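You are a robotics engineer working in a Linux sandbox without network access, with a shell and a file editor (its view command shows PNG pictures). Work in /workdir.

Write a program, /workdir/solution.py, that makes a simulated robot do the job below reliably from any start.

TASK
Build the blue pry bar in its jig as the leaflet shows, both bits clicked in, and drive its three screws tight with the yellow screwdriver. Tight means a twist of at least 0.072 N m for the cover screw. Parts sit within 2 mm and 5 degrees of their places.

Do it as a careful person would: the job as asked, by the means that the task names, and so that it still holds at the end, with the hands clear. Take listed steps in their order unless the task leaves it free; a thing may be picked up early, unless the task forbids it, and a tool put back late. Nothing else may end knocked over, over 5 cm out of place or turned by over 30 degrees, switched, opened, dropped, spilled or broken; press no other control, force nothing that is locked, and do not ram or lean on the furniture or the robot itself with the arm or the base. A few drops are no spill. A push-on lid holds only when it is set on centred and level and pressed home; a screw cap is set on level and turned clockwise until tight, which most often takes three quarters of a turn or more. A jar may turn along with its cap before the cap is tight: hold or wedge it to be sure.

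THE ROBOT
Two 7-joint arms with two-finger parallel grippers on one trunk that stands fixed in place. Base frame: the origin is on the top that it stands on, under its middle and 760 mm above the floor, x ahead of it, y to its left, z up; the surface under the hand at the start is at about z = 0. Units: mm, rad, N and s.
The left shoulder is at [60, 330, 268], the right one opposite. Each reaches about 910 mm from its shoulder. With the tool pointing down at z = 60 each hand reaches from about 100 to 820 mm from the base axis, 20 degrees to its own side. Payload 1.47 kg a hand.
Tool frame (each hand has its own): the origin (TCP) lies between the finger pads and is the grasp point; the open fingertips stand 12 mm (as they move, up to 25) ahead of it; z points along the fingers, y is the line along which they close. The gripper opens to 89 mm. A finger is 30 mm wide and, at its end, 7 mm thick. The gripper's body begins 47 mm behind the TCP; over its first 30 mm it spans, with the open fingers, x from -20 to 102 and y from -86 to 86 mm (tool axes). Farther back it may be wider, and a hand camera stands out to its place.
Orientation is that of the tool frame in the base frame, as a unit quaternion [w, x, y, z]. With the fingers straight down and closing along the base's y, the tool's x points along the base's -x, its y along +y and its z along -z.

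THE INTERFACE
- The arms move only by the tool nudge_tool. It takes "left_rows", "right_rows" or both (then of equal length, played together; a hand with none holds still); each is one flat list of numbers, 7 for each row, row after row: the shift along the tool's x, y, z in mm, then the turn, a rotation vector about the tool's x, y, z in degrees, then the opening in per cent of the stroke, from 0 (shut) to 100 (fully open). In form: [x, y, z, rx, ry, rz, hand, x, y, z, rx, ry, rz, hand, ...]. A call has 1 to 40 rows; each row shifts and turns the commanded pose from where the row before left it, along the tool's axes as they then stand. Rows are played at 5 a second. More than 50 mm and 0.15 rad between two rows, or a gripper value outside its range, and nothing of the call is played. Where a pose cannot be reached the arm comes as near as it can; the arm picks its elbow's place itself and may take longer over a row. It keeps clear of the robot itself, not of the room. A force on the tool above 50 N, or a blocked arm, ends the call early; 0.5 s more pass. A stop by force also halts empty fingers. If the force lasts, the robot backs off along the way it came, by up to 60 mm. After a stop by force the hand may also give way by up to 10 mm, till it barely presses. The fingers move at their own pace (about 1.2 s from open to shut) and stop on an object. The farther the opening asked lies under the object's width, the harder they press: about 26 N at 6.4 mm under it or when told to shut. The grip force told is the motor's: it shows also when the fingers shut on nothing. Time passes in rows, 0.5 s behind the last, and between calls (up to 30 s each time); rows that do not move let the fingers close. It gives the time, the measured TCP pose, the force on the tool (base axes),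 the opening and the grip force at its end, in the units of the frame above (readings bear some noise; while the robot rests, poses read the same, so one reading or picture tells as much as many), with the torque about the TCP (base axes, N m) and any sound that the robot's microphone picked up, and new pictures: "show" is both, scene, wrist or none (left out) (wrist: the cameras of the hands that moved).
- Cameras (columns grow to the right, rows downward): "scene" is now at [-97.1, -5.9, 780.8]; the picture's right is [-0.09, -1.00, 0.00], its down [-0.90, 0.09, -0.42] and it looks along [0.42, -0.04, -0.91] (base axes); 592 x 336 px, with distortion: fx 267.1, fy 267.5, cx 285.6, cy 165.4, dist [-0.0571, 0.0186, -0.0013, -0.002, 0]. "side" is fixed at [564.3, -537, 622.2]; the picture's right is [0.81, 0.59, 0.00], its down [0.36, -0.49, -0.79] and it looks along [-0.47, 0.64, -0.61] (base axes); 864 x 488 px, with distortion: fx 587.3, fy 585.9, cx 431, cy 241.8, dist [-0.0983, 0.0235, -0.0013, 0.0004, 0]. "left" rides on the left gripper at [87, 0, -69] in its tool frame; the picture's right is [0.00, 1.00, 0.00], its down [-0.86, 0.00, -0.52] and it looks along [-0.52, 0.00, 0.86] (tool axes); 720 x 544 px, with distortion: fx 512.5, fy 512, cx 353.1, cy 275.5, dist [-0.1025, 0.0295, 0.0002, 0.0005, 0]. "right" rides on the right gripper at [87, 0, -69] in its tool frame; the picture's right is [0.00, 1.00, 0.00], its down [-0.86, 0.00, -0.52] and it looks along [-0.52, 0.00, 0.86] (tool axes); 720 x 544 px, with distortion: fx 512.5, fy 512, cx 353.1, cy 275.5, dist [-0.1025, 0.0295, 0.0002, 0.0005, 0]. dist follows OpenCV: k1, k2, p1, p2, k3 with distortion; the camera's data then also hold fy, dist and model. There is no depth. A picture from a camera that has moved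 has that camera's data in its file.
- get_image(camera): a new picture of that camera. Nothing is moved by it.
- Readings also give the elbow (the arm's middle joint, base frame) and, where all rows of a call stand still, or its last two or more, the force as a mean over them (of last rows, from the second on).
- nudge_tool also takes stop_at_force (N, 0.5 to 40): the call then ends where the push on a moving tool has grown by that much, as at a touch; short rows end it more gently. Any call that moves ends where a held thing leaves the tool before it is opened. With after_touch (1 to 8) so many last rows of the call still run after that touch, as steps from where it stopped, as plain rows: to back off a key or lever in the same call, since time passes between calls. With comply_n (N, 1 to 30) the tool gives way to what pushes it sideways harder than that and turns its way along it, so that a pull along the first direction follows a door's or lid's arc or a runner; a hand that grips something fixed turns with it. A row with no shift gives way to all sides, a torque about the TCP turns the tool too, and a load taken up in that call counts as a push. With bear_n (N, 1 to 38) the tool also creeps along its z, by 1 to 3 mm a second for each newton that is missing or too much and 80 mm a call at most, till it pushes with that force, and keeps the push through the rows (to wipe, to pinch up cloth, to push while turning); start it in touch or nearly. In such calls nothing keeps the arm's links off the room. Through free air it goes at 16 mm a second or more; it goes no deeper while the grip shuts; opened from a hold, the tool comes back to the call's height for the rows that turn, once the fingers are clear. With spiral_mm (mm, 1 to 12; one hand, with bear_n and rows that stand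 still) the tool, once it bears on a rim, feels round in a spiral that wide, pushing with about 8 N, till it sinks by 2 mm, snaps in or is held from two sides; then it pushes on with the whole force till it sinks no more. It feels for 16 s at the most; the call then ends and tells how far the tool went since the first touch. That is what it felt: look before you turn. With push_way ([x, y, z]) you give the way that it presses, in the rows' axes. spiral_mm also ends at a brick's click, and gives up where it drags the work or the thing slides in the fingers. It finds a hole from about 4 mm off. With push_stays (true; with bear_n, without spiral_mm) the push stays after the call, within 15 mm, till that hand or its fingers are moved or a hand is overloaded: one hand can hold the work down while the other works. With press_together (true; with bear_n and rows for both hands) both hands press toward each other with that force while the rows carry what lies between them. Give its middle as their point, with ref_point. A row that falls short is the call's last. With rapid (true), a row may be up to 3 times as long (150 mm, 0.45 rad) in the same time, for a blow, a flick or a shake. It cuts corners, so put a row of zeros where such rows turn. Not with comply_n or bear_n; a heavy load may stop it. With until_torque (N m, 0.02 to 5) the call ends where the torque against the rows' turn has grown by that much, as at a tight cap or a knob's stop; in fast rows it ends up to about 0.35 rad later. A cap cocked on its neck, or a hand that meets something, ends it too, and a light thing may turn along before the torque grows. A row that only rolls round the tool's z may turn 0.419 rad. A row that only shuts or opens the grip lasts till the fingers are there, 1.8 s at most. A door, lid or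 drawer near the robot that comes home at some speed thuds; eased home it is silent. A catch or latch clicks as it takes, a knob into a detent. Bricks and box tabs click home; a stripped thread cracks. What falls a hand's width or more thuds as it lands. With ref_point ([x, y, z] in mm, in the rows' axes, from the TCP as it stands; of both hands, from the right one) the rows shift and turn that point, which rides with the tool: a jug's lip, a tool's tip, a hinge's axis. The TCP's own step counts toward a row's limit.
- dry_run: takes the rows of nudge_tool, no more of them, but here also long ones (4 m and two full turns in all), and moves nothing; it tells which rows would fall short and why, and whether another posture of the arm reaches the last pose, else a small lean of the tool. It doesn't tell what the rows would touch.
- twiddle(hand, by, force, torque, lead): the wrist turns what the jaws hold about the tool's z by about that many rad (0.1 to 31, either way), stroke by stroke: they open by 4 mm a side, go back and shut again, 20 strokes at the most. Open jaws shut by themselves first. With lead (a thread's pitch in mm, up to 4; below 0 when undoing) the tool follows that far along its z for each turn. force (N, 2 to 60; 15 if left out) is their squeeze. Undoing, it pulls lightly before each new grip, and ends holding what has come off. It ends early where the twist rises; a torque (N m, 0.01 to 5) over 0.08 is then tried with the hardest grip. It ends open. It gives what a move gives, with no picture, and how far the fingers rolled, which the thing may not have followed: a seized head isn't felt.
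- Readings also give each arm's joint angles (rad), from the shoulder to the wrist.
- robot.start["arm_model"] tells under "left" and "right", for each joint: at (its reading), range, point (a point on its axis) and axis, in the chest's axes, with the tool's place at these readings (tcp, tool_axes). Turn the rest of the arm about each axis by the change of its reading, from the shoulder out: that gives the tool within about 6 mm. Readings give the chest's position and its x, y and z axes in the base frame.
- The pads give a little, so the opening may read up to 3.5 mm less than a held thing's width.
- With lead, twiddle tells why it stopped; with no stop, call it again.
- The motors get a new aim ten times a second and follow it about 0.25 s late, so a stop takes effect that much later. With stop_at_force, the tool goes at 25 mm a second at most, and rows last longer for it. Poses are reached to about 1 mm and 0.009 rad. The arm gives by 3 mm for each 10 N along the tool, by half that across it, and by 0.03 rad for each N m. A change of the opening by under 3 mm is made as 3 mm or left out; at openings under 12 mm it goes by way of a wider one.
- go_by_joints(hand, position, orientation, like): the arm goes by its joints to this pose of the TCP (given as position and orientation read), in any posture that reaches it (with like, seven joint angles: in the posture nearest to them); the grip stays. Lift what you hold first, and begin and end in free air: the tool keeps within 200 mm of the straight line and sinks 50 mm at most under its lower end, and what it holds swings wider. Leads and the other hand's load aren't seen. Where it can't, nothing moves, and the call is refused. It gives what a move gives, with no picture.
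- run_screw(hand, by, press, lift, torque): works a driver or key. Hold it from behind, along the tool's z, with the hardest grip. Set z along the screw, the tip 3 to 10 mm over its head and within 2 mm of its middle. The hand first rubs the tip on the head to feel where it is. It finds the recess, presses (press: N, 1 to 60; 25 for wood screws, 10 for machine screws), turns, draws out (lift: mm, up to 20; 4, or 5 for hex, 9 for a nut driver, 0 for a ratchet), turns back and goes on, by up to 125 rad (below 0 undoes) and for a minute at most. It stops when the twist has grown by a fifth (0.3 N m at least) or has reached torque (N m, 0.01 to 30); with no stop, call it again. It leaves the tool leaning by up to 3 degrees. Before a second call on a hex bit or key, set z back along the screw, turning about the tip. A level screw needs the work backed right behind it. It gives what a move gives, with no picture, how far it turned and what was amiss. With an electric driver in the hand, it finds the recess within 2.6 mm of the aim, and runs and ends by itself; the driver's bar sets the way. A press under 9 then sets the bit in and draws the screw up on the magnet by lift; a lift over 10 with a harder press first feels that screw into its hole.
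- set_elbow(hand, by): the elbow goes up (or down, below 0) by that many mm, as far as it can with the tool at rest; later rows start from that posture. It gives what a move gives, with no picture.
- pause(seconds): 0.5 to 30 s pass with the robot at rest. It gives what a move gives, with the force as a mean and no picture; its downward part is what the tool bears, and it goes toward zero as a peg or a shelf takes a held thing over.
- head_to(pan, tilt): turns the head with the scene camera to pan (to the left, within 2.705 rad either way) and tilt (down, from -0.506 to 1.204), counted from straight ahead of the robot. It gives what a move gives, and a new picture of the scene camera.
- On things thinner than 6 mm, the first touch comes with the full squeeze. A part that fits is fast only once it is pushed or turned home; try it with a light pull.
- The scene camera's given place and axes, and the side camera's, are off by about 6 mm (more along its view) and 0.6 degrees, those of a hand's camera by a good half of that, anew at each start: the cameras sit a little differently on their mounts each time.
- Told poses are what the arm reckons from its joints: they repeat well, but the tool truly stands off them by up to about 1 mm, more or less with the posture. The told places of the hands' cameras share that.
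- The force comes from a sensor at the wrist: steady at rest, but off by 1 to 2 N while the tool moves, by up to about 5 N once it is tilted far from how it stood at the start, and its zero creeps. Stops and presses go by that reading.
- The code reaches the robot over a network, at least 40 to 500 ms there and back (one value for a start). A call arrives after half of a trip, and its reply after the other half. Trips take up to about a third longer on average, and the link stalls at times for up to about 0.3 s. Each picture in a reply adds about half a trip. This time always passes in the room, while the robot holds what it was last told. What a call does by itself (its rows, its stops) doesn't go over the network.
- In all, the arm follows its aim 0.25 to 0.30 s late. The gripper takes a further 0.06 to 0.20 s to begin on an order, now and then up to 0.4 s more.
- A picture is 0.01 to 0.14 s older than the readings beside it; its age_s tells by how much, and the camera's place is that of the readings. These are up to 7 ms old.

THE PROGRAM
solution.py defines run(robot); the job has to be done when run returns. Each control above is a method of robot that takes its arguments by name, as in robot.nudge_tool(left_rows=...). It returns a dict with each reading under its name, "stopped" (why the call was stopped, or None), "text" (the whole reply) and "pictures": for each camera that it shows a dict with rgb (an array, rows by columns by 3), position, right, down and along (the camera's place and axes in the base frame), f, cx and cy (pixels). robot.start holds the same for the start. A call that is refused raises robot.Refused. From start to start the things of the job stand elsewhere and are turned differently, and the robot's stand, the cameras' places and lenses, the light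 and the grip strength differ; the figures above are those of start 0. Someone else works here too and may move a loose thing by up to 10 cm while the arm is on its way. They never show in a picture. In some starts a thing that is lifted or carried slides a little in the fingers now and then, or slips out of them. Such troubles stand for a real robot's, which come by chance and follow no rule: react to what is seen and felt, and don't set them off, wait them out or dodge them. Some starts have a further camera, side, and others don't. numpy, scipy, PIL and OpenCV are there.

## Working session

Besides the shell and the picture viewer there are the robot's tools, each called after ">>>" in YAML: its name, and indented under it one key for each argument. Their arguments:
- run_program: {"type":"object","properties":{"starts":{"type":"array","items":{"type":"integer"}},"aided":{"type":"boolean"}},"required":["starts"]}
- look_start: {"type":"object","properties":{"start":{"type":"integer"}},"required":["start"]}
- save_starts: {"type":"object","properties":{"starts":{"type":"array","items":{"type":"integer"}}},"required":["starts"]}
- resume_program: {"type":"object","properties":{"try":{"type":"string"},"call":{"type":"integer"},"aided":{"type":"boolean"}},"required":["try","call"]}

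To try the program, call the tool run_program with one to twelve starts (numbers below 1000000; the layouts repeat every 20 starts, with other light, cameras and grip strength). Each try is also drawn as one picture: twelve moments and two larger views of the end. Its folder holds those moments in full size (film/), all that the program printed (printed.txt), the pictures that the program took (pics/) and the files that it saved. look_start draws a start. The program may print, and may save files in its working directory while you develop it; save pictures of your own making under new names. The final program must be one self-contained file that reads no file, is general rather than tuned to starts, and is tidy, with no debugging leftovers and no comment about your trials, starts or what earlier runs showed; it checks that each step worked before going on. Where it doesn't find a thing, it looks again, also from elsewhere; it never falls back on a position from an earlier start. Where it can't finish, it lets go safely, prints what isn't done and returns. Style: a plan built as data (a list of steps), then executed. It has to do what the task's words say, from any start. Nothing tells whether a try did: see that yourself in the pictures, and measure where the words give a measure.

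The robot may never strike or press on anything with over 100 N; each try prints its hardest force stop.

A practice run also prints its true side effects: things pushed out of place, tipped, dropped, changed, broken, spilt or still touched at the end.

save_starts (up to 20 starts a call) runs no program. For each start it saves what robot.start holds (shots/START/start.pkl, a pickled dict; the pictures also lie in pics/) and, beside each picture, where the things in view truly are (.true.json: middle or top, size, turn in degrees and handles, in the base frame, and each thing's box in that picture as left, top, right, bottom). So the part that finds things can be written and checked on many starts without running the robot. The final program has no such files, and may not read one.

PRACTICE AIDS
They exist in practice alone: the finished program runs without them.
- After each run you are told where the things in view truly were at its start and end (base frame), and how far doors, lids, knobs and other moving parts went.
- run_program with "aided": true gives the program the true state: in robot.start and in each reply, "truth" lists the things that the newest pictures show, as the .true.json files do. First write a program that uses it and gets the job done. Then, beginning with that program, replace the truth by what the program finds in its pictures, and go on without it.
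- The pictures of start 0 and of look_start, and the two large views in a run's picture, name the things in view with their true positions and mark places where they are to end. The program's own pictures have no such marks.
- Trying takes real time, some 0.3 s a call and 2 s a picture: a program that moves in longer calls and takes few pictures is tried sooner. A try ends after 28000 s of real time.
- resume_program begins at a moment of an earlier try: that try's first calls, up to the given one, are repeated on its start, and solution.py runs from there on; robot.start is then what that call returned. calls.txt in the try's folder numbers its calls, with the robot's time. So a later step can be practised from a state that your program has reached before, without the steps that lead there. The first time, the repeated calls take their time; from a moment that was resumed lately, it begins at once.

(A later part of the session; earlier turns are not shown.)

>>> run_program:
  starts: [0,1]
  aided: true

```text
start 0: the program ran to its end; ended at 49 s after 16 calls; force stops 0; side effects: none; picture: runs/006_start0/film.png
truly, at the start (base frame, mm): pry bar jig middle [195.0, -109.0, 15.0], turned -118.0 degrees; pry bar back plate middle [249.0, 180.0, 24.0], turned 92.0 degrees; pry bar core middle [290.0, 176.0, 19.0], turned -88.0 degrees; pry bar cover plate middle [332.0, 183.0, 17.0], turned -88.0 degrees; pocket clip middle [204.0, 247.0, 19.0], turned -88.0 degrees; red banded bit middle [206.0, 193.0, 19.0], turned -88.0 degrees; green banded bit middle [207.0, 162.0, 19.0], turned -88.0 degrees; cover screw middle [201.0, 29.0, 8.0], turned -154.0 degrees; cover screw middle [209.0, 101.0, 18.0], turned -88.0 degrees; cover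 screw middle [210.0, 73.0, 18.0], turned -88.0 degrees; pry bar leaflet middle [475.0, 0.0, 133.0], turned -90.0 degrees; steel parts dish middle [360.0, 405.0, 21.0], turned -90.0 degrees; cross screwdriver middle [321.0, -167.0, 15.0], turned -97.0 degrees; kitchen scale tare button middle [392.0, 570.0, 19.0], slid to -0.0 (shut 0.0, open 2.0); tip-end screw middle [491.0, 588.0, 25.0], turned -88.0 degrees; vernier calliper middle [219.0, 452.0, 3.0], turned -90.0 degrees
truly, at the end (base frame, mm): pry bar jig middle [195.0, -109.0, 15.0], turned -118.0 degrees; pry bar back plate middle [249.0, 180.0, 24.0], turned 92.0 degrees; pry bar core middle [290.0, 176.0, 19.0], turned -88.0 degrees; pry bar cover plate middle [332.0, 183.0, 17.0], turned -88.0 degrees; pocket clip middle [204.0, 247.0, 19.0], turned -88.0 degrees; red banded bit middle [206.0, 193.0, 19.0], turned -88.0 degrees; green banded bit middle [207.0, 162.0, 19.0], turned -88.0 degrees; cover screw middle [201.0, 29.0, 8.0], turned -154.0 degrees; cover screw middle [209.0, 101.0, 18.0], turned -88.0 degrees; cover screw middle [210.0, 73.0, 18.0], turned -88.0 degrees; cross screwdriver middle [321.0, -167.0, 15.0], turned -97.0 degrees; pry bar leaflet middle [475.0, 0.0, 133.0], turned -90.0 degrees; cross screwdriver middle [304.0, -385.0, 11.0], turned 3.0 degrees; parts board middle [269.0, 175.0, 11.0], turned -88.0 degrees; left slotted screw middle [281.0, -612.0, 17.0], turned -84.0 degrees; right cross screw middle [279.0, -588.0, 18.0], turned -84.0 degrees
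truly, parts that move: kitchen scale tare button slides from 0 (shut) to 2 (open) mm: -0 at the start, -0 to -0 on the way, -0 at the end; calliper slide slides from 0 (shut) to 100 (open) mm: -0 at the start, -0 to -0 on the way, -0 at the end

start 1: the program ran to its end; ended at 47 s after 16 calls; force stops 0; side effects: none; picture: runs/006_start1/film.png
truly, at the start (base frame, mm): pry bar jig middle [235.0, -200.0, 15.0], turned -90.0 degrees; pry bar back plate middle [333.0, 129.0, 27.0], turned 99.0 degrees; pry bar core middle [287.0, 69.0, 19.0], turned -90.0 degrees; pry bar cover plate middle [329.0, 75.0, 17.0], turned -90.0 degrees; pocket clip middle [203.0, 144.0, 19.0], turned -90.0 degrees; red banded bit middle [203.0, 90.0, 19.0], turned -90.0 degrees; green banded bit middle [203.0, 59.0, 19.0], turned -90.0 degrees; cover screw middle [203.0, 26.0, 18.0], turned -90.0 degrees; cover screw middle [203.0, -2.0, 18.0], turned -90.0 degrees; cover screw middle [202.0, -30.0, 18.0], turned -90.0 degrees; pry bar leaflet middle [475.0, -100.0, 133.0], turned -90.0 degrees; cross screwdriver middle [337.0, -257.0, 15.0], turned -86.0 degrees; threadlocker cap middle [585.0, -430.0, 67.0], turned -80.0 degrees; threadlocker stick middle [585.0, -430.0, 34.0], turned -80.0 degrees; size eight star bit middle [472.0, -482.0, 23.0], turned 0.0 degrees; wristwatch middle [610.0, -240.0, 5.0], turned -93.0 degrees
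truly, at the end (base frame, mm): pry bar jig middle [235.0, -200.0, 15.0], turned -90.0 degrees; pry bar back plate middle [333.0, 129.0, 27.0], turned 99.0 degrees; pry bar core middle [287.0, 69.0, 19.0], turned -90.0 degrees; pry bar cover plate middle [329.0, 75.0, 17.0], turned -90.0 degrees; pocket clip middle [203.0, 144.0, 19.0], turned -90.0 degrees; red banded bit middle [203.0, 90.0, 19.0], turned -90.0 degrees; green banded bit middle [203.0, 59.0, 19.0], turned -90.0 degrees; cover screw middle [203.0, 26.0, 18.0], turned -90.0 degrees; cover screw middle [203.0, -2.0, 18.0], turned -90.0 degrees; cover screw middle [202.0, -30.0, 18.0], turned -90.0 degrees; cross screwdriver middle [337.0, -257.0, 15.0], turned -86.0 degrees; pry bar leaflet middle [475.0, -100.0, 133.0], turned -90.0 degrees; parts board middle [266.0, 69.0, 11.0], turned -90.0 degrees; cross screwdriver middle [304.0, -485.0, 11.0], turned 3.0 degrees; left cross screw middle [276.0, -664.0, 18.0], turned -84.0 degrees; magnetic bit handle middle [294.0, -585.0, 11.0], turned 1.0 degrees
truly, parts that move: calliper slide slides from 0 (shut) to 100 (open) mm: -0 at the start, -0 to -0 on the way, -0 at the end
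```

```bash
cd /workdir; ls; ls dev runs; cat dev/build.sh; wc -l dev/*.py
```

```text
dev
pics
runs
shots
solution.py
start0
dev:
an1.py
ba0.py
ba1.py
ba_jig.pkl
ba_tray.pkl
base0.py
build.sh
logwrap.py
m_head.py
m_motion.py
m_shapes.py
m_vision.py
mont.py
motion0.py
tools.py
vis0.py
x_collect.py

runs:
002_start0
003_start0
004_start0
005_start5
006_start0
006_start1
#!/bin/bash
# usage: build.sh [-l] files...   (-l adds the dev logging wrapper)
cd /workdir/dev
if [ "$1" = "-l" ]; then shift; L=logwrap.py; fi
cat m_head.py m_shapes.py m_vision.py $(ls m_find.py 2>/dev/null) m_motion.py "$@" $L > ../solution.py
python3 -c "import ast;ast.parse(open('/workdir/solution.py').read())"
    9 dev/an1.py
   85 dev/ba0.py
   20 dev/ba1.py
   41 dev/base0.py
   35 dev/logwrap.py
   73 dev/m_head.py
  126 dev/m_motion.py
  218 dev/m_shapes.py
  167 dev/m_vision.py
   13 dev/mont.py
   66 dev/motion0.py
   32 dev/tools.py
   41 dev/vis0.py
   24 dev/x_collect.py
  950 total
```

```bash
cd /workdir; cat dev/m_head.py dev/m_shapes.py
```

```text
import cv2
import numpy as np
from scipy.spatial import ConvexHull
from scipy.spatial.transform import Rotation


# ---------------------------------------------------------------- poses (4 x 4 matrices; mm and degrees)

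def rot(axis, degrees):
    return Rotation.from_euler(axis, degrees, degrees=True).as_matrix()


def turn(vector):
    """The rotation matrix of a rotation vector in degrees."""
    return Rotation.from_rotvec(np.array(vector, float), degrees=True).as_matrix()


def turn_of(R):
    return Rotation.from_matrix(R).as_rotvec(degrees=True)


def pose(p=(0, 0, 0), R=None):
    T = np.eye(4)
    T[:3, 3] = p
    if R is not None:
        T[:3, :3] = R
    return T


def flat(x, y, z, yaw=0.):
    return pose((x, y, z), rot('z', yaw))


def inv(T):
    return pose(-T[:3, :3].T @ T[:3, 3], T[:3, :3].T)


def carry(T, points):
    return np.asarray(points, float) @ T[:3, :3].T + T[:3, 3]


def raised(T, dz):
    return pose((0, 0, dz)) @ T


def norm(v):
    return np.linalg.norm(v, axis=-1)


def unit(v):
    v = np.asarray(v, float)
    return v / np.maximum(norm(v), 1e-9)[..., None]


def wrap(degrees):
    return (degrees + 180.) % 360. - 180.


def bearing(v):
    return float(np.degrees(np.arctan2(v[1], v[0])))


def angle(a, b):
    return float(np.degrees(np.arccos(np.clip(unit(a) @ unit(b), -1, 1))))


def steps(reach, step):
    """Evenly spaced values from -reach to reach, 0 among them."""
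    n = int(np.ceil(reach / step))
    return np.arange(-n, n + 1) * float(step)


UP = np.array([0., 0., 1.])


# ---------------------------------------------------------------- what the things look like

class Shape:
    """A thing as a camera sees it: points on its edges, convex solids that hide edges, and spots of known colour.

    An edge row holds a point, a tangent, the normals of its two faces, and whether it shows as a line when both
    faces are in view. Otherwise it shows only as an outline.
    """

    def __init__(self):
        self.edges = np.zeros((0, 13))
        self.solids = []
        self.corners = np.zeros((0, 3))
        self.spots = []

    def line(self, a, b, n1=UP, n2=UP, mark=True, step=2.):
        a, b = np.array(a, float), np.array(b, float)
        n = max(1, int(norm(b - a) / step))
        points = a + np.outer((np.arange(n) + .5) / n, b - a)
        rest = np.tile([*unit(b - a), *unit(n1), *unit(n2), mark], (n, 1))
        self.edges = np.vstack([self.edges, np.c_[points, rest]])

    def outline(self, ring, z, mark=False, step=2.):
        """The rim of a level face that lies on the left of the ring."""
        for a, b in zip(ring, [*ring[1:], ring[0]]):
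            out = np.array([b[1] - a[1], a[0] - b[0], 0.])
            self.line((*a, z), (*b, z), UP, unit(out) - .03 * UP, mark, step)

    def circle(self, x, y, z, r, n=16):
        for a in np.arange(n) * 2 * np.pi / n:
            c, s = np.cos(a), np.sin(a)
            self.edges = np.vstack([self.edges, [x + r * c, y + r * s, z, -s, c, 0, *UP, *UP, 1]])

    def solid(self, points):
        points = np.array(points, float)
        self.solids.append(np.unique(ConvexHull(points).equations.round(5), axis=0))
        self.corners = np.vstack([self.corners, points])

    def prism(self, ring, low, high):
        self.solid([(*p, z) for p in ring for z in (low, high)])

    def lathe(self, profile, place=np.eye(4), sides=24, marks=(), facets=False, step=2.):
        """A body turned about the z of place; profile is a list of (z, radius), marks the z of visible rings."""
        a = np.arange(sides) * 2 * np.pi / sides
        rings = np.array([carry(place, np.c_[r * np.cos(a), r * np.sin(a), np.full(sides, z)]) for z, r in profile])
        faces = unit(np.cross(np.roll(rings[:-1], -1, 1) - rings[:-1], rings[1:] - rings[:-1]))
        cap = np.tile(place[:3, 2], (1, sides, 1))
        faces = np.concatenate([-cap, faces, cap])
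        for i, (z, _) in enumerate(profile):
            for j in range(sides):
                self.line(rings[i, j], rings[i, (j + 1) % sides], faces[i, j], faces[i + 1, j], z in marks, step)
                if i:
                    self.line(rings[i - 1, j], rings[i, j], faces[i, j - 1], faces[i, j], facets, step)
        for i in range(len(profile) - 1):
            self.solid(rings[i:i + 2].reshape(-1, 3))

    def paint(self, colour, xs, ys, z):
        """Spots that have this colour; 'not blue' and the like for spots that do not."""
        self.spots.append((colour, np.array([(x, y, z) for x in xs for y in ys], float)))


def box(x0, x1, y0, y1):
    return [(x0, y0), (x1, y0), (x1, y1), (x0, y1)]


ALONG_X = pose(R=rot('y', 90) @ rot('z', 90))

# The three plates share one frame: x runs to the pry tip, z = 0 is the underside.
SCREW_HOLES = (-65.5, -11.5, 70.5)
PINS = (-54.5, 60.)
POCKETS = (10., 40.)
NOTCH = [(-44.6, -11), (-44.2, -9.2), (-46, -7.7), (-44.6, -5.8), (-39.2, -4.1), (-36, -4.4), (-25.3, -11)]
NOSE = [(73.6, -11), (79.5, -6.1), (79.5, 6.1), (73.6, 11)]


def blue_plate(cover):
    s = Shape()
    ring = [(-79.5, -11), *NOTCH, *NOSE, (-79.5, 11)]
    s.outline(ring, 3)
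    s.prism(box(-79.5, 79.5, 0, 11) if cover else box(-79.5, 73.6, -4, 11), 0, 3)
    for x in SCREW_HOLES:
        s.circle(x, 0, 3, 2.9 if cover else 2.35)
    s.paint('blue', np.arange(-74, 71, 12), [7.5], 3)
    s.paint('blue', [-74, -62, -50, *np.arange(-20, 71, 12)], [-7.5], 3)
    s.paint('not blue', [-40, -36], [-8.5], 3)
    s.paint('not blue', np.arange(-70, 71, 20), [-16, 16], 3)
    s.paint('not blue', [-84, 84], [-6, 0, 6], 3)
    s.paint('not blue' if cover else 'blue', np.arange(0, 51, 10), [0], 3)
    if cover:
        s.solids.clear()
        for part in (box(-79.5, -4.6, -4, 11), box(-25, 73.6, -11, -4.8), box(-5, 73.6, 4.8, 11), box(54.6, 79.5, -6, 6)):
            s.prism(part, 0, 3)
        s.outline(box(-4.6, 54.6, -4.8, 4.8)[::-1], 3, mark=True)
        for x in PINS:
            s.circle(x, 0, 3, 2., 12)
    else:
        for x in PINS:
            s.lathe([(3, 1.5), (12, 1.5), (15, .8)], pose((x, 0, 0)), sides=12)
    return s


def core():
    s = Shape()
    ring = [(-79.4, -11), *NOTCH, (87.1, -11), (87.1, 11), (-79.4, 11)]
    s.outline(ring, 6)
    s.edges = s.edges[s.edges[:, 0] < 87]
    s.line((87.1, -11, 6), (87.1, 11, 6))
    s.line((106.5, -10.7, 1), (106.5, 10.7, 1))
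    for y in (-1, 1):
        s.line((87.1, 11 * y, 6), (106.5, 10.7 * y, 1), UP, (0, y, 0), False)
    s.prism(box(-79.4, 87.1, -4, 11), 0, 6)
    s.prism(box(-25, 87.1, -11, 0), 0, 6)
    s.solid([(x, y, z) for x, h in ((87.1, 6), (106.5, 1)) for y in (-10.7, 10.7) for z in (0, h)])
    for x in SCREW_HOLES:
        s.circle(x, 0, 6, 2.9)
    for x in PINS:
        s.circle(x, 0, 6, 2., 12)
    for x, colour in zip(POCKETS, ('red', 'green')):
        s.outline(box(x - 14, x + 14, -4.3, 4.3)[::-1], 6)
        for y in (-7.6, 7.6):
            s.circle(x, y, 6, 1.9, 12)
        s.paint(colour, [x], [-7.6, 7.6], 6)
    s.paint('grey', [-74, -48, -30, -20, 25, 65, 80], [-2, 7], 6)
    return s


def clip():
    """Its origin is under its pin hole."""
    s = Shape()
    back = [(-17.9, 1.2), (4.7, 1.2), (9., 5.8), (26.5, 5.8), (32.3, 1.3), (35., 2.8)]
    for (x0, z0), (x1, z1) in zip(back, back[1:]):
        top = (z0 - z1, 0, x1 - x0)
        s.solid([(x, y, z - d) for x, z in ((x0, z0), (x1, z1)) for y in (-5.9, 5.9) for d in (0, 1.2)])
        s.line((x0, -5.9, z0), (x0, 5.9, z0), top, top, step=1.5)
        for y in (-5.9, 5.9):
            s.line((x0, y, z0), (x1, y, z1), top, (0, y, 0), step=1.5)
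    s.line((35, -5.9, 2.8), (35, 5.9, 2.8), step=1.5)
    s.circle(-11, 0, 1.2, 2.95)
    s.circle(0, 0, 1.2, 2., 12)
    s.paint('gold', [-16, -5.5, 3], [-4, 4], 1.2)
    s.paint('gold', [12, 18, 24], [-3.5, 0, 3.5], 5.8)
    s.paint('not gold', [-12, 0, 12, 24], [-9, 9], 1.2)
    return s


def bit(colour):
    """Its origin is the middle of its axis; x runs to its tip."""
    s = Shape()
    s.lathe([(-12.4, 3.2), (-11.8, 3.67), (-5.7, 3.67), (-.4, 3.67)], ALONG_X, 6, (-12.4, -5.7, -.4), True, 1.)
    if colour == 'red':
        s.solid([(x, y, z * h) for x, h in ((0, 2.4), (12.5, .4)) for y in (-2.2, 2.2) for z in (-1, 1)])
        s.line((12.5, -2.9, .4), (12.5, 2.9, .4), step=1.)
        for y in (-2.95, 2.95):
            s.line((0, y, 0), (12.5, y, .4), step=1.)
    else:
        s.lathe([(0, 2.95), (7.8, 2.95), (12.5, .4)], ALONG_X, step=1.)
    s.paint(colour, [-4.4, -3, -1.7], [-2, 0, 2], 2.8)
    s.paint('not ' + colour, [-9, 3], [-2, 0, 2], 2.8)
    s.paint('grey', [-10, -8, 2, 4, 6, 8, 10], [0], 2.4)
    return s


def screw():
    """Its origin is the end of its shank; z runs to its head."""
    s = Shape()
    s.lathe([(11, 4.45), (14.2, 4.45), (15.3, 4.1), (16, 3.4)], marks=(16,), step=1.)
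    s.lathe([(0, 2.), (.7, 2.4), (11, 2.4)], step=1.)
    return s


def jig():
    """Its origin is on the bench under its middle; x runs the way its arrow points."""
    s = Shape()
    s.outline(box(-109.7, 109.7, -32.8, 32.8), 16, step=3.)
    s.outline(box(-92.7, 65.8, -7.85, 7.85), 22.2, mark=True)
    s.outline([(84.2, -8.05), (102.2, 0), (84.2, 8.05)], 16, mark=True, step=1.5)
    s.prism(box(-110, 110, -33, 33), 0, 16)
    s.prism(box(-92.7, 65.8, -7.85, 7.85), 16, 22)
    for x, y, top, r in [(x, y, 29.3, 1.4) for x, y in (*box(-75.9, 40.1, -14.5, 14.5), (-96.4, 0))] + [(69.5, 0, 25.6, 1.8)]:
        s.lathe([(16, 3), (top - 3.5, 3), (top, r)], pose((x, y, 0)), sides=12, marks=(top,), step=3.)
    s.paint('yellow', [88, 92], [-2.5, 0, 2.5], 16)
    s.paint('not yellow', [88, 96], [-12, 12], 16)
    s.paint('grey', np.arange(-100, 101, 25), [-28, 26], 16)
    return s


def screwdriver():
    """Its origin is the middle of its butt; x runs to its tip."""
    s = Shape()
    handle = [(0, 7), (2.5, 12), (8, 15.3), (17, 16.3), (45, 16.3), (65, 14.6), (80, 12.6), (88, 12.4), (96, 13), (101, 12), (104, 8)]
    s.lathe(handle, ALONG_X, marks=(17, 80), step=3.)
    s.lathe([(104, 2.5), (191, 2.5), (199, 2.5), (204, .6)], ALONG_X, sides=16, marks=(191,))
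    s.paint('yellow', [7, 13, 85, 92, 99], [-7, 0, 7], 10)
    s.paint('not yellow', [25, 40, 55, 70, 112], [-7, 7], 10)
    return s


def finger_reach(gap):
    """How far the fingertips stand ahead of the TCP at this opening."""
    return float(np.interp(gap, [0, 20, 32, 45, 67, 89], [25, 25.2, 24.8, 23.6, 19.3, 12]))


def fingers(gap):
    """Both fingers in the tool frame, with the edges that show as their outline in the hand's own camera."""
    s = Shape()
    tip = finger_reach(gap)
    for side in (-1, 1):
        pad, inner, outer = side * gap / 2, side * (gap / 2 + 2), side * (gap / 2 + 7)
        s.prism(box(-15.5, 15.5, pad, outer + side * .5), -60, tip + .5)
        s.prism(box(-12, 12, pad, outer + side * 9), -60, tip - 12)
    return s


SHAPES = {'jig': jig(), 'screwdriver': screwdriver(), 'back plate': blue_plate(False), 'core': core(),
          'cover plate': blue_plate(True), 'clip': clip(), 'red bit': bit('red'), 'green bit': bit('green'),
          'screw': screw()}
```

```bash
cd /workdir; cat dev/m_vision.py dev/m_motion.py dev/x_collect.py dev/logwrap.py dev/tools.py
```

```text
# ---------------------------------------------------------------- fitting shapes to pictures

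def moved(T, x):
    """T shifted by x[:3] and turned by x[3:], both along its own axes."""
    return T @ pose(x[:3], turn(x[3:6]))


def pick(image, uv):
    """The image's values at these pixel places."""
    grid = uv.reshape(-1, uv.shape[-2], 2).astype(np.float32)
    rows = [cv2.remap(image, g[..., 0], g[..., 1], cv2.INTER_LINEAR) for g in np.array_split(grid, 1 + len(grid) // 30000)]
    return np.concatenate(rows).reshape(uv.shape[:-1] + image.shape[2:])


class View:
    """One picture of a hand's camera, with the poses of the camera and of the tool."""

    def __init__(self, picture, tool, mount, gap):
        self.rgb, self.tool, self.gap = picture['rgb'], tool, gap
        self.camera = tool @ mount
        self.focus = np.array([picture['f'], picture.get('fy', picture['f'])], float)
        self.centre = np.array([picture['cx'], picture['cy']], float)
        self.dist = np.array(picture.get('dist', np.zeros(5)), float)
        self.size = np.array(self.rgb.shape[1::-1])
        self.smooth = cv2.GaussianBlur(self.rgb.astype(np.float32), (0, 0), .7)
        self.blinds = [(fingers(gap), tool)]
        self.cache = {}

    def project(self, points, camera=None):
        q = carry(inv(self.camera if camera is None else camera), points)
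        x, y = (np.clip(q[..., i] / np.maximum(q[..., 2], 1e-3), -1.5, 1.5) for i in (0, 1))
        k1, k2, p1, p2, k3 = self.dist
        r = x * x + y * y
        g = 1 + r * (k1 + r * (k2 + r * k3))
        bent = np.stack([x * g + 2 * p1 * x * y + p2 * (r + 2 * x * x), y * g + p1 * (r + 2 * y * y) + 2 * p2 * x * y], -1)
        return bent * self.focus + self.centre

    def sees(self, points, others=(), slack=.35):
        """Which points lie in the picture with neither a finger nor one of the other (shape, pose) before them."""
        uv = self.project(points)
        seen = ((uv > 4) & (uv < self.size - 5)).all(-1)
        for shape, T in [*self.blinds, *others]:
            start, eye = carry(inv(T), points), carry(inv(T), self.camera[:3, 3])
            for planes in shape.solids:
                height = start @ planes[:, :3].T + planes[:, 3]
                rate = eye @ planes[:, :3].T + planes[:, 3] - height
                cross = -(height + slack) / np.where(abs(rate) < 1e-9, 1e-9, rate)
                enter = np.where(rate <= -1e-9, cross, 0).max(1).clip(0)
                leave = np.where(rate > -1e-9, cross, 1).min(1)
                seen &= leave <= enter
        return seen

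    def edges(self, shape, T, others=()):
        """The points and tangents, in the shape's frame, of the edges that show when it stands at T."""
        e = shape.edges
        sight = unit(carry(inv(T), self.camera[:3, 3]) - e[:, :3])
        a, b = (sight * e[:, 6:9]).sum(1) > 0, (sight * e[:, 9:12]).sum(1) > 0
        e = e[((a != b) | (a & b & (e[:, 12] > 0))) & (abs((sight * e[:, 3:6]).sum(1)) < .97)]
        if len(e):
            e = e[self.sees(carry(T, e[:, :3]), [(shape, T), *others])]
        return e[:, :3], e[:, 3:6]

    def normals(self, T, points, tangents):
        uv = self.project(carry(T, points))
        along = unit(self.project(carry(T, points + .1 * tangents)) - uv)
        return uv, np.c_[-along[:, 1], along[:, 0]]

    def seek(self, uv, normals, reach):
        """How far along each normal the picture's nearest strong edge lies, and how strong it is."""
        s = steps(reach + 1, .5)
        line = uv[:, None] + normals[:, None] * s[None, :, None]
        across = np.c_[normals[:, 1], -normals[:, 0]][:, None]
        profile = sum(pick(self.smooth, line + k * across) for k in (-1, 0, 1)) / 3
        slope = norm(profile[:, 2:] - profile[:, :-2]) / np.sqrt(profile[:, 1:-1].mean(2) + 20) * 11
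        peak = (slope[:, 1:-1] >= slope[:, :-2]) & (slope[:, 1:-1] > slope[:, 2:])
        worth = peak * np.sqrt(slope[:, 1:-1]) * np.exp(-.6 * (s[2:-2] / reach) ** 2)
        i, n = worth.argmax(1) + 1, np.arange(len(uv))
        a, b, c = slope[n, i - 1], slope[n, i], slope[n, i + 1]
        return s[i + 1] + (.25 * (a - c) / np.minimum(a - 2 * b + c, -1e-6)).clip(-.5, .5), b * peak.any(1)

    def edge_maps(self, spread):
        """For eight ways that an edge may face, how clearly there is one within so many pixels (0 to 1)."""
        if spread not in self.cache:
            self.cache[spread] = edge_maps(self.smooth, spread)
        return self.cache[spread]

    def search(self, shape, T, offsets, spread, others=()):
        """Of the poses that these offsets make of T, the one whose edges match best, and its score."""
        points, tangents = self.edges(shape, T, others)
        if len(points) < 8:
            return T, 0.
        keep = np.unique(np.linspace(0, len(points) - 1, 160).astype(int))
        points, tangents = points[keep], tangents[keep]
        way = facing(self.normals(T, points, tangents)[1])
        offsets = np.array(offsets, float)
        shifted = np.einsum('kij,nj->kni', turn(offsets[:, 3:]), points) + offsets[:, None, :3]
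        uv = np.rint(self.project(carry(T, shifted))).astype(int).clip(0, self.size - 1)
        score = self.edge_maps(spread)[way, uv[..., 1], uv[..., 0]].mean(1)
        return moved(T, offsets[score.argmax()]), float(score.max())


def facing(normals):
    return np.rint(np.arctan2(normals[:, 1], normals[:, 0]) / np.pi * 8).astype(int) % 8


def edge_maps(image, spread):
    gx, gy = (cv2.Sobel(image, cv2.CV_32F, *d, scale=1 / 8) for d in ((1, 0), (0, 1)))
    gain = 121 / (image.mean(2) + 20)
    xx, xy, yy = ((a * b).sum(2) * gain for a, b in ((gx, gx), (gx, gy), (gy, gy)))
    strength = np.sqrt(xx + yy) + 1e-6
    crest = (strength / cv2.dilate(strength, np.ones((3, 3), np.uint8))) ** 2
    level = strength ** 2 / (strength ** 2 + 9 ** 2) * crest
    maps = []
    for a in np.arange(8) * np.pi / 8:
        agree = ((xx - yy) * np.cos(2 * a) + 2 * xy * np.sin(2 * a)) / strength ** 2
        m = (level * agree.clip(0) ** 2).astype(np.float32)
        if spread:
            disc = cv2.getStructuringElement(cv2.MORPH_ELLIPSE, (2 * spread + 1,) * 2)
            m = cv2.GaussianBlur(cv2.dilate(m, disc), (0, 0), .5 * spread)
        maps.append(m)
    return np.array(maps)


def offsets(*ranges):
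    """All combinations of (reach, step) along x, y, z and about x, y, z; None stands for no change."""
    axes = [steps(*r) if r else [0.] for r in ranges]
    return np.stack(np.meshgrid(*axes, indexing='ij'), -1).reshape(-1, 6)


def solve(residuals, x, sigma, width, rounds=4):
    """Robust Gauss-Newton with a prior of zero mean and these standard deviations on x."""
    for _ in range(rounds):
        r = residuals(x)
        J = np.array([(residuals(x + 1e-3 * d) - r) / 1e-3 for d in np.eye(len(x))]).T
        w = 1 / (1 + (r / width) ** 2) ** 2 / (3 * width) ** 2
        H = J.T @ (J * w[:, None]) + np.diag(sigma ** -2.)
        x = x - np.linalg.solve(H, J.T @ (w * r) + x / sigma ** 2)
    return x


def matches(view, shape, T, reach, others=()):
    """Edge points of the shape at T with the places and normals of the picture's edges next to them."""
    points, tangents = view.edges(shape, T, others)
    if not len(points):
        return points, np.zeros((0, 2)), np.zeros((0, 2)), np.zeros(0)
    uv, normals = view.normals(T, points, tangents)
    away, strength = view.seek(uv, normals, reach)
    found = strength > 7
    return points[found], (uv + normals * away[:, None])[found], normals[found], np.where(found, away, np.inf)


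def refine(view, shape, T, sigma, others=(), reaches=(4, 3, 2, 2), start=None):
    """The pose near T that fits the picture best, and the share of its edges that are found there."""
    x = np.zeros(6)
    if start is not None:
        D = inv(T) @ start
        x = np.r_[D[:3, 3], turn_of(D[:3, :3])]
    for reach in reaches:
        points, uv, normals, _ = matches(view, shape, moved(T, x), reach, others)
        if len(points) < 8:
            return T, 0.
        x = solve(lambda x: ((view.project(carry(moved(T, x), points)) - uv) * normals).sum(1),
                  x, np.array(sigma, float), max(.7, reach / 2.5))
    away = matches(view, shape, moved(T, x), 2, others)[3]
    return moved(T, x), float((abs(away) < 1).sum() / (len(away) + 5))


# ---------------------------------------------------------------- moving a hand

class Trouble(Exception):
    """A step did not work."""


FLIP = np.diag([1., -1., -1.])
SHOULDERS = {'left': np.array([60., 330., 268.]), 'right': np.array([60., -330., 268.])}
MOUNT = pose((87, 0, -69), rot('y', -31.17) @ rot('z', 90))
STROKE = 88.9


def pointing_down(yaw, lean=0.):
    """Tool axes with the camera toward yaw; lean swings the fingers away from the camera's side."""
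    return rot('z', yaw) @ rot('y', lean) @ FLIP


def heading(R):
    """The yaw of pointing_down that is nearest to these tool axes."""
    _, _, z, w = Rotation.from_matrix(R @ FLIP).as_quat()
    return wrap(np.degrees(2 * np.arctan2(z, w)))


class Hand:
    """One arm. Rows count from the commanded pose, which is not told, so it is kept here as aim."""

    def __init__(self, robot, name):
        self.robot, self.name, self.shoulder = robot, name, SHOULDERS[name]
        self.side = 1 if name == 'left' else -1
        self.mount, self.opening, self.sightings = MOUNT, STROKE, []
        self.read(robot.start)
        self.aim, self.doubt = self.at, .1

    def read(self, reply):
        w, x, y, z = reply[self.name + '_orientation']
        self.at = pose(reply[self.name + '_position'], Rotation.from_quat([x, y, z, w]).as_matrix())
        self.gap = reply[self.name + '_finger_gap']
        self.force = np.array(reply[self.name + '_wrist_force'])
        self.joints = np.array(reply[self.name + '_joint angles'])
        self.reply = reply

    def radius(self, p):
        return float(norm((p - self.shoulder)[:2]))

    def twist(self, T):
        """How far the camera's side is turned from pointing away from the shoulder."""
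        return wrap(heading(T[:3, :3]) - bearing(T[:3, 3] - self.shoulder))

    def posture(self, T):
        """Joint angles near those that reach T with the elbow up."""
        out = T[:3, 3] - 247 * T[:3, 2] - self.shoulder
        r, z = norm(out[:2]) - 76, out[2]
        d = np.clip(np.hypot(r, z), 150, 640)
        lift = np.pi / 2 - np.arctan2(z, r) - np.arccos((297.7 ** 2 + d * d - 351.2 ** 2) / (2 * 297.7 * d)) - .177
        bend = np.arccos((d * d - 297.7 ** 2 - 351.2 ** 2) / (2 * 297.7 * 351.2)) + .4
        roll = np.radians(np.clip(self.twist(T), -170, 170))
        return [float(a) for a in (-self.side * np.radians(bearing(out)), lift, 0, bend, 0, np.pi - lift - bend, self.side * roll)]

    def path(self, A, B, step=45., swing=8.):
        """Poses on the straight way from A to B, turning the way round that the wrist allows."""
        ends = [bearing(T[:3, 3] - self.shoulder) + self.twist(T) for T in (A, B)]
        first, last = (rot('z', -h) @ T[:3, :3] for h, T in zip(ends, (A, B)))
        tilt, shift = turn_of(last @ first.T), B[:3, 3] - A[:3, 3]
        n = int(np.ceil(max(1, norm(shift) / step, (abs(ends[1] - ends[0]) + norm(tilt)) / swing)))
        return [pose(A[:3, 3] + shift * t, rot('z', ends[0] + (ends[1] - ends[0]) * t) @ turn(tilt * t) @ first)
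                for t in np.arange(1, n + 1) / n]

    def rows(self, start, poses):
        rows = []
        for T in poses:
            D = inv(start) @ T
            rows += [*D[:3, 3], *turn_of(D[:3, :3]), 100 * self.opening / STROKE]
            start = T
        return {self.name + '_rows': [float(v) for v in rows]}

    def play(self, poses, free=True, **options):
        """Plays up to 40 poses and says whether the last was reached; free means that nothing is touched."""
        start, goal = self.aim, poses[-1]
        self.read(self.robot.nudge_tool(**self.rows(start, poses), **options))
        miss = self.at[:3, 3] - goal[:3, 3]
        twisted = turn_of(self.at[:3, :3] @ goal[:3, :3].T)
        if self.reply['stopped'] or 'out of reach' in self.reply['text']:
            way = unit(goal[:3, 3] - start[:3, 3])
            on_line = pose(goal[:3, 3] + way * (miss @ way), goal[:3, :3])
            straight = norm(on_line[:3, 3] - self.at[:3, 3]) < 1.5 and norm(twisted) < 1
            self.aim, self.doubt = (on_line if straight else self.at), .3
            return False
        self.aim = goal
        travel = norm(goal[:3, 3] - start[:3, 3])
        if free and travel > 1:
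            self.doubt += (.0015 * travel) ** 2
            gain = self.doubt / (self.doubt + .15)
            self.doubt *= 1 - gain
            self.aim = pose(goal[:3, 3] + gain * miss, turn(.25 * twisted) @ goal[:3, :3])
        return True

    def go(self, *goals, step=45., swing=8., **options):
        """Goes through these poses in straight lines."""
        poses = []
        for goal in goals:
            poses += self.path(poses[-1] if poses else self.aim, goal, step, swing)
        poses.append(poses[-1])
        while poses:
            part, poses = poses[:40], poses[40:]
            if not self.play(part, **({} if poses else options)):
                raise Trouble(f'the {self.name} hand stopped short: {self.reply["stopped"] or "out of reach"}')

    def swing_to(self, T):
        """Goes to T by the joints, elbow up; for high, free air only."""
        x, y, z, w = Rotation.from_matrix(T[:3, :3]).as_quat()
        self.read(self.robot.go_by_joints(hand=self.name, position=[float(v) for v in T[:3, 3]],
                                          orientation=[float(v) for v in (w, x, y, z)], like=self.posture(T)))
        self.aim, self.doubt = self.at, .3

    def grip(self, opening, **options):
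        self.opening = opening
        self.play([self.aim] * 2, **options)

    def view(self):
        return View(self.reply['pictures'][self.name], self.at, self.mount, self.gap)

    def look(self, *goals):
        self.go(*goals or [self.aim], show='wrist')
        return self.view()


def run(robot):
    L, R = Hand(robot, 'left'), Hand(robot, 'right')
    T = {t['name']: t for t in robot.start['truth']}
    pickle_truth = robot.start['truth']
    import json; json.dump(pickle_truth, open('truth.json', 'w'))
    def park(h): return pose(h.shoulder * [1, 1, 0] + [78, 290 * h.side, 330], pointing_down(75 * h.side))
    def over(y): return pose((330, y, 340), pointing_down(180, 25))
    for h in (L, R):
        h.go(raised(h.aim, max(0, 340 - h.aim[2, 3])))
    L.swing_to(park(L))
    R.swing_to(over(-60))
    R.look(over(-60)); R.look(over(-230))
    c = np.array(T['pry bar core']['centre'])
    for yaw in (90, 0, -90):
        R.look(pose((c[0] - 10, c[1], 125), pointing_down(yaw)))
    R.go(pose((300, -100, 250), pointing_down(0)), park(R))
    L.swing_to(over(190))
    L.look(over(190)); L.look(over(20))
    c = np.array(T['pry bar jig']['centre'])
    for yaw in (-140, -50, 40):
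        try: L.look(pose((max(c[0], 200), max(c[1], -240), 140), pointing_down(yaw)))
        except Trouble as e: print(e, L.reply['text'][-300:])


# ---- dev logging
import pickle as _pk
class _Log:
    def __init__(s, robot):
        s._r = robot; s.start = robot.start; s.Refused = robot.Refused; s.n = 0; s.f = open('replies.txt', 'w')
    def __getattr__(s, name):
        fn = getattr(s._r, name)
        def call(**kw):
            s.n += 1
            brief = {k: (v if 'rows' not in k else '%d rows, last %s' % (len(v) // 7, np.round(v[-7:], 1).tolist())) for k, v in kw.items()}
            s.f.write('#%d %s %s\n' % (s.n, name, brief))
            try:
                r = fn(**kw)
            except s.Refused as e:
                s.f.write('REFUSED %s\n' % e); s.f.flush(); raise
            s.f.write(r['text'] + '\n'); s.f.flush()
            if r.get('pictures'):
                d = dict(r); d['pictures'] = {c: dict(p, rgb=cv2.imencode('.png', p['rgb'])[1]) for c, p in r['pictures'].items()}
                d['mounts'] = {h.name: h.mount for h in _HANDS}
                _pk.dump(d, open('v%03d.pkl' % s.n, 'wb'))
            if 'truth' in r: s.truth = r['truth'] or s.truth
            return r
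        return call
_HANDS = []
_init0 = Hand.__init__
def _init(self, *a):
    _init0(self, *a); _HANDS.append(self)
Hand.__init__ = _init
_run0 = run
def run(robot):
    r = _Log(robot); r.truth = robot.start.get('truth')
    globals()['LOG'] = r
    _run0(r)
import pickle,glob,os,sys,json,time
D='/workdir/dev/'
for m in ['m_head','m_shapes','m_vision','m_find','m_motion','m_job']:
    if os.path.exists(D+m+'.py'): exec(compile(open(D+m+'.py').read(),D+m+'.py','exec'))
MOUNT0=pose((87,0,-69),rot('y',-31.17)@rot('z',90))
def told(p):
    U,_,Vt=np.linalg.svd(np.array([p['right'],p['down'],p['along']]).T); return pose(p['position'],U@Vt)
def oldview(f,cam=None,gap=88.9):
    r=pickle.load(open(f,'rb')); p=list(r['pictures'].values())[0]
    v=View(p,told(p)@inv(MOUNT0),MOUNT0,gap)
    if cam is not None: v.camera=cam
    return v
def overlay(v,items,scale=2,crop=None,gamma=1):
    im=cv2.resize((255*(v.rgb/255.)**gamma).astype(np.uint8),None,fx=scale,fy=scale,interpolation=cv2.INTER_CUBIC); allu=[]
    for k,(S,T) in enumerate(items):
        P,Tn=v.edges(S,T,[o for j,o in enumerate(items) if j!=k])
        if not len(P): continue
        uv,n=v.normals(T,P,Tn); a,st=v.seek(uv,n,2)
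        for u,ok in zip(uv,(abs(a)<1)&(st>7)):
            cv2.circle(im,tuple(int(x) for x in np.round(((u+.5)*scale-.5)*16)),18,(0,255,0) if ok else (255,0,255),-1,cv2.LINE_AA,4)
        allu.append(uv)
    if crop is not None and allu:
        u=np.vstack(allu)*scale; c=(u.min(0)+u.max(0))/2; w,h=crop
        x0=int(np.clip(c[0]-w/2,0,max(0,im.shape[1]-w))); y0=int(np.clip(c[1]-h/2,0,max(0,im.shape[0]-h))); im=im[y0:y0+h,x0:x0+w]
    return im
def tile(ims,cols,f='/tmp/a.png'):
    h=max(i.shape[0] for i in ims); w=max(i.shape[1] for i in ims); m=np.zeros((h*((len(ims)+cols-1)//cols),w*cols,3),np.uint8)
    for k,i in enumerate(ims): m[k//cols*h:k//cols*h+i.shape[0],k%cols*w:k%cols*w+i.shape[1]]=i
    cv2.imwrite(f,m[:,:,::-1])
def label(im,t):
    im=np.ascontiguousarray(im); cv2.putText(im,t,(4,14),0,.5,(255,255,255),1,cv2.LINE_AA); return im
def show(T): return '[%s | %s]'%(' '.join('%.2f'%x for x in T[:3,3]),' '.join('%.2f'%x for x in Rotation.from_matrix(T[:3,:3]).as_euler('xyz',degrees=True)))
```

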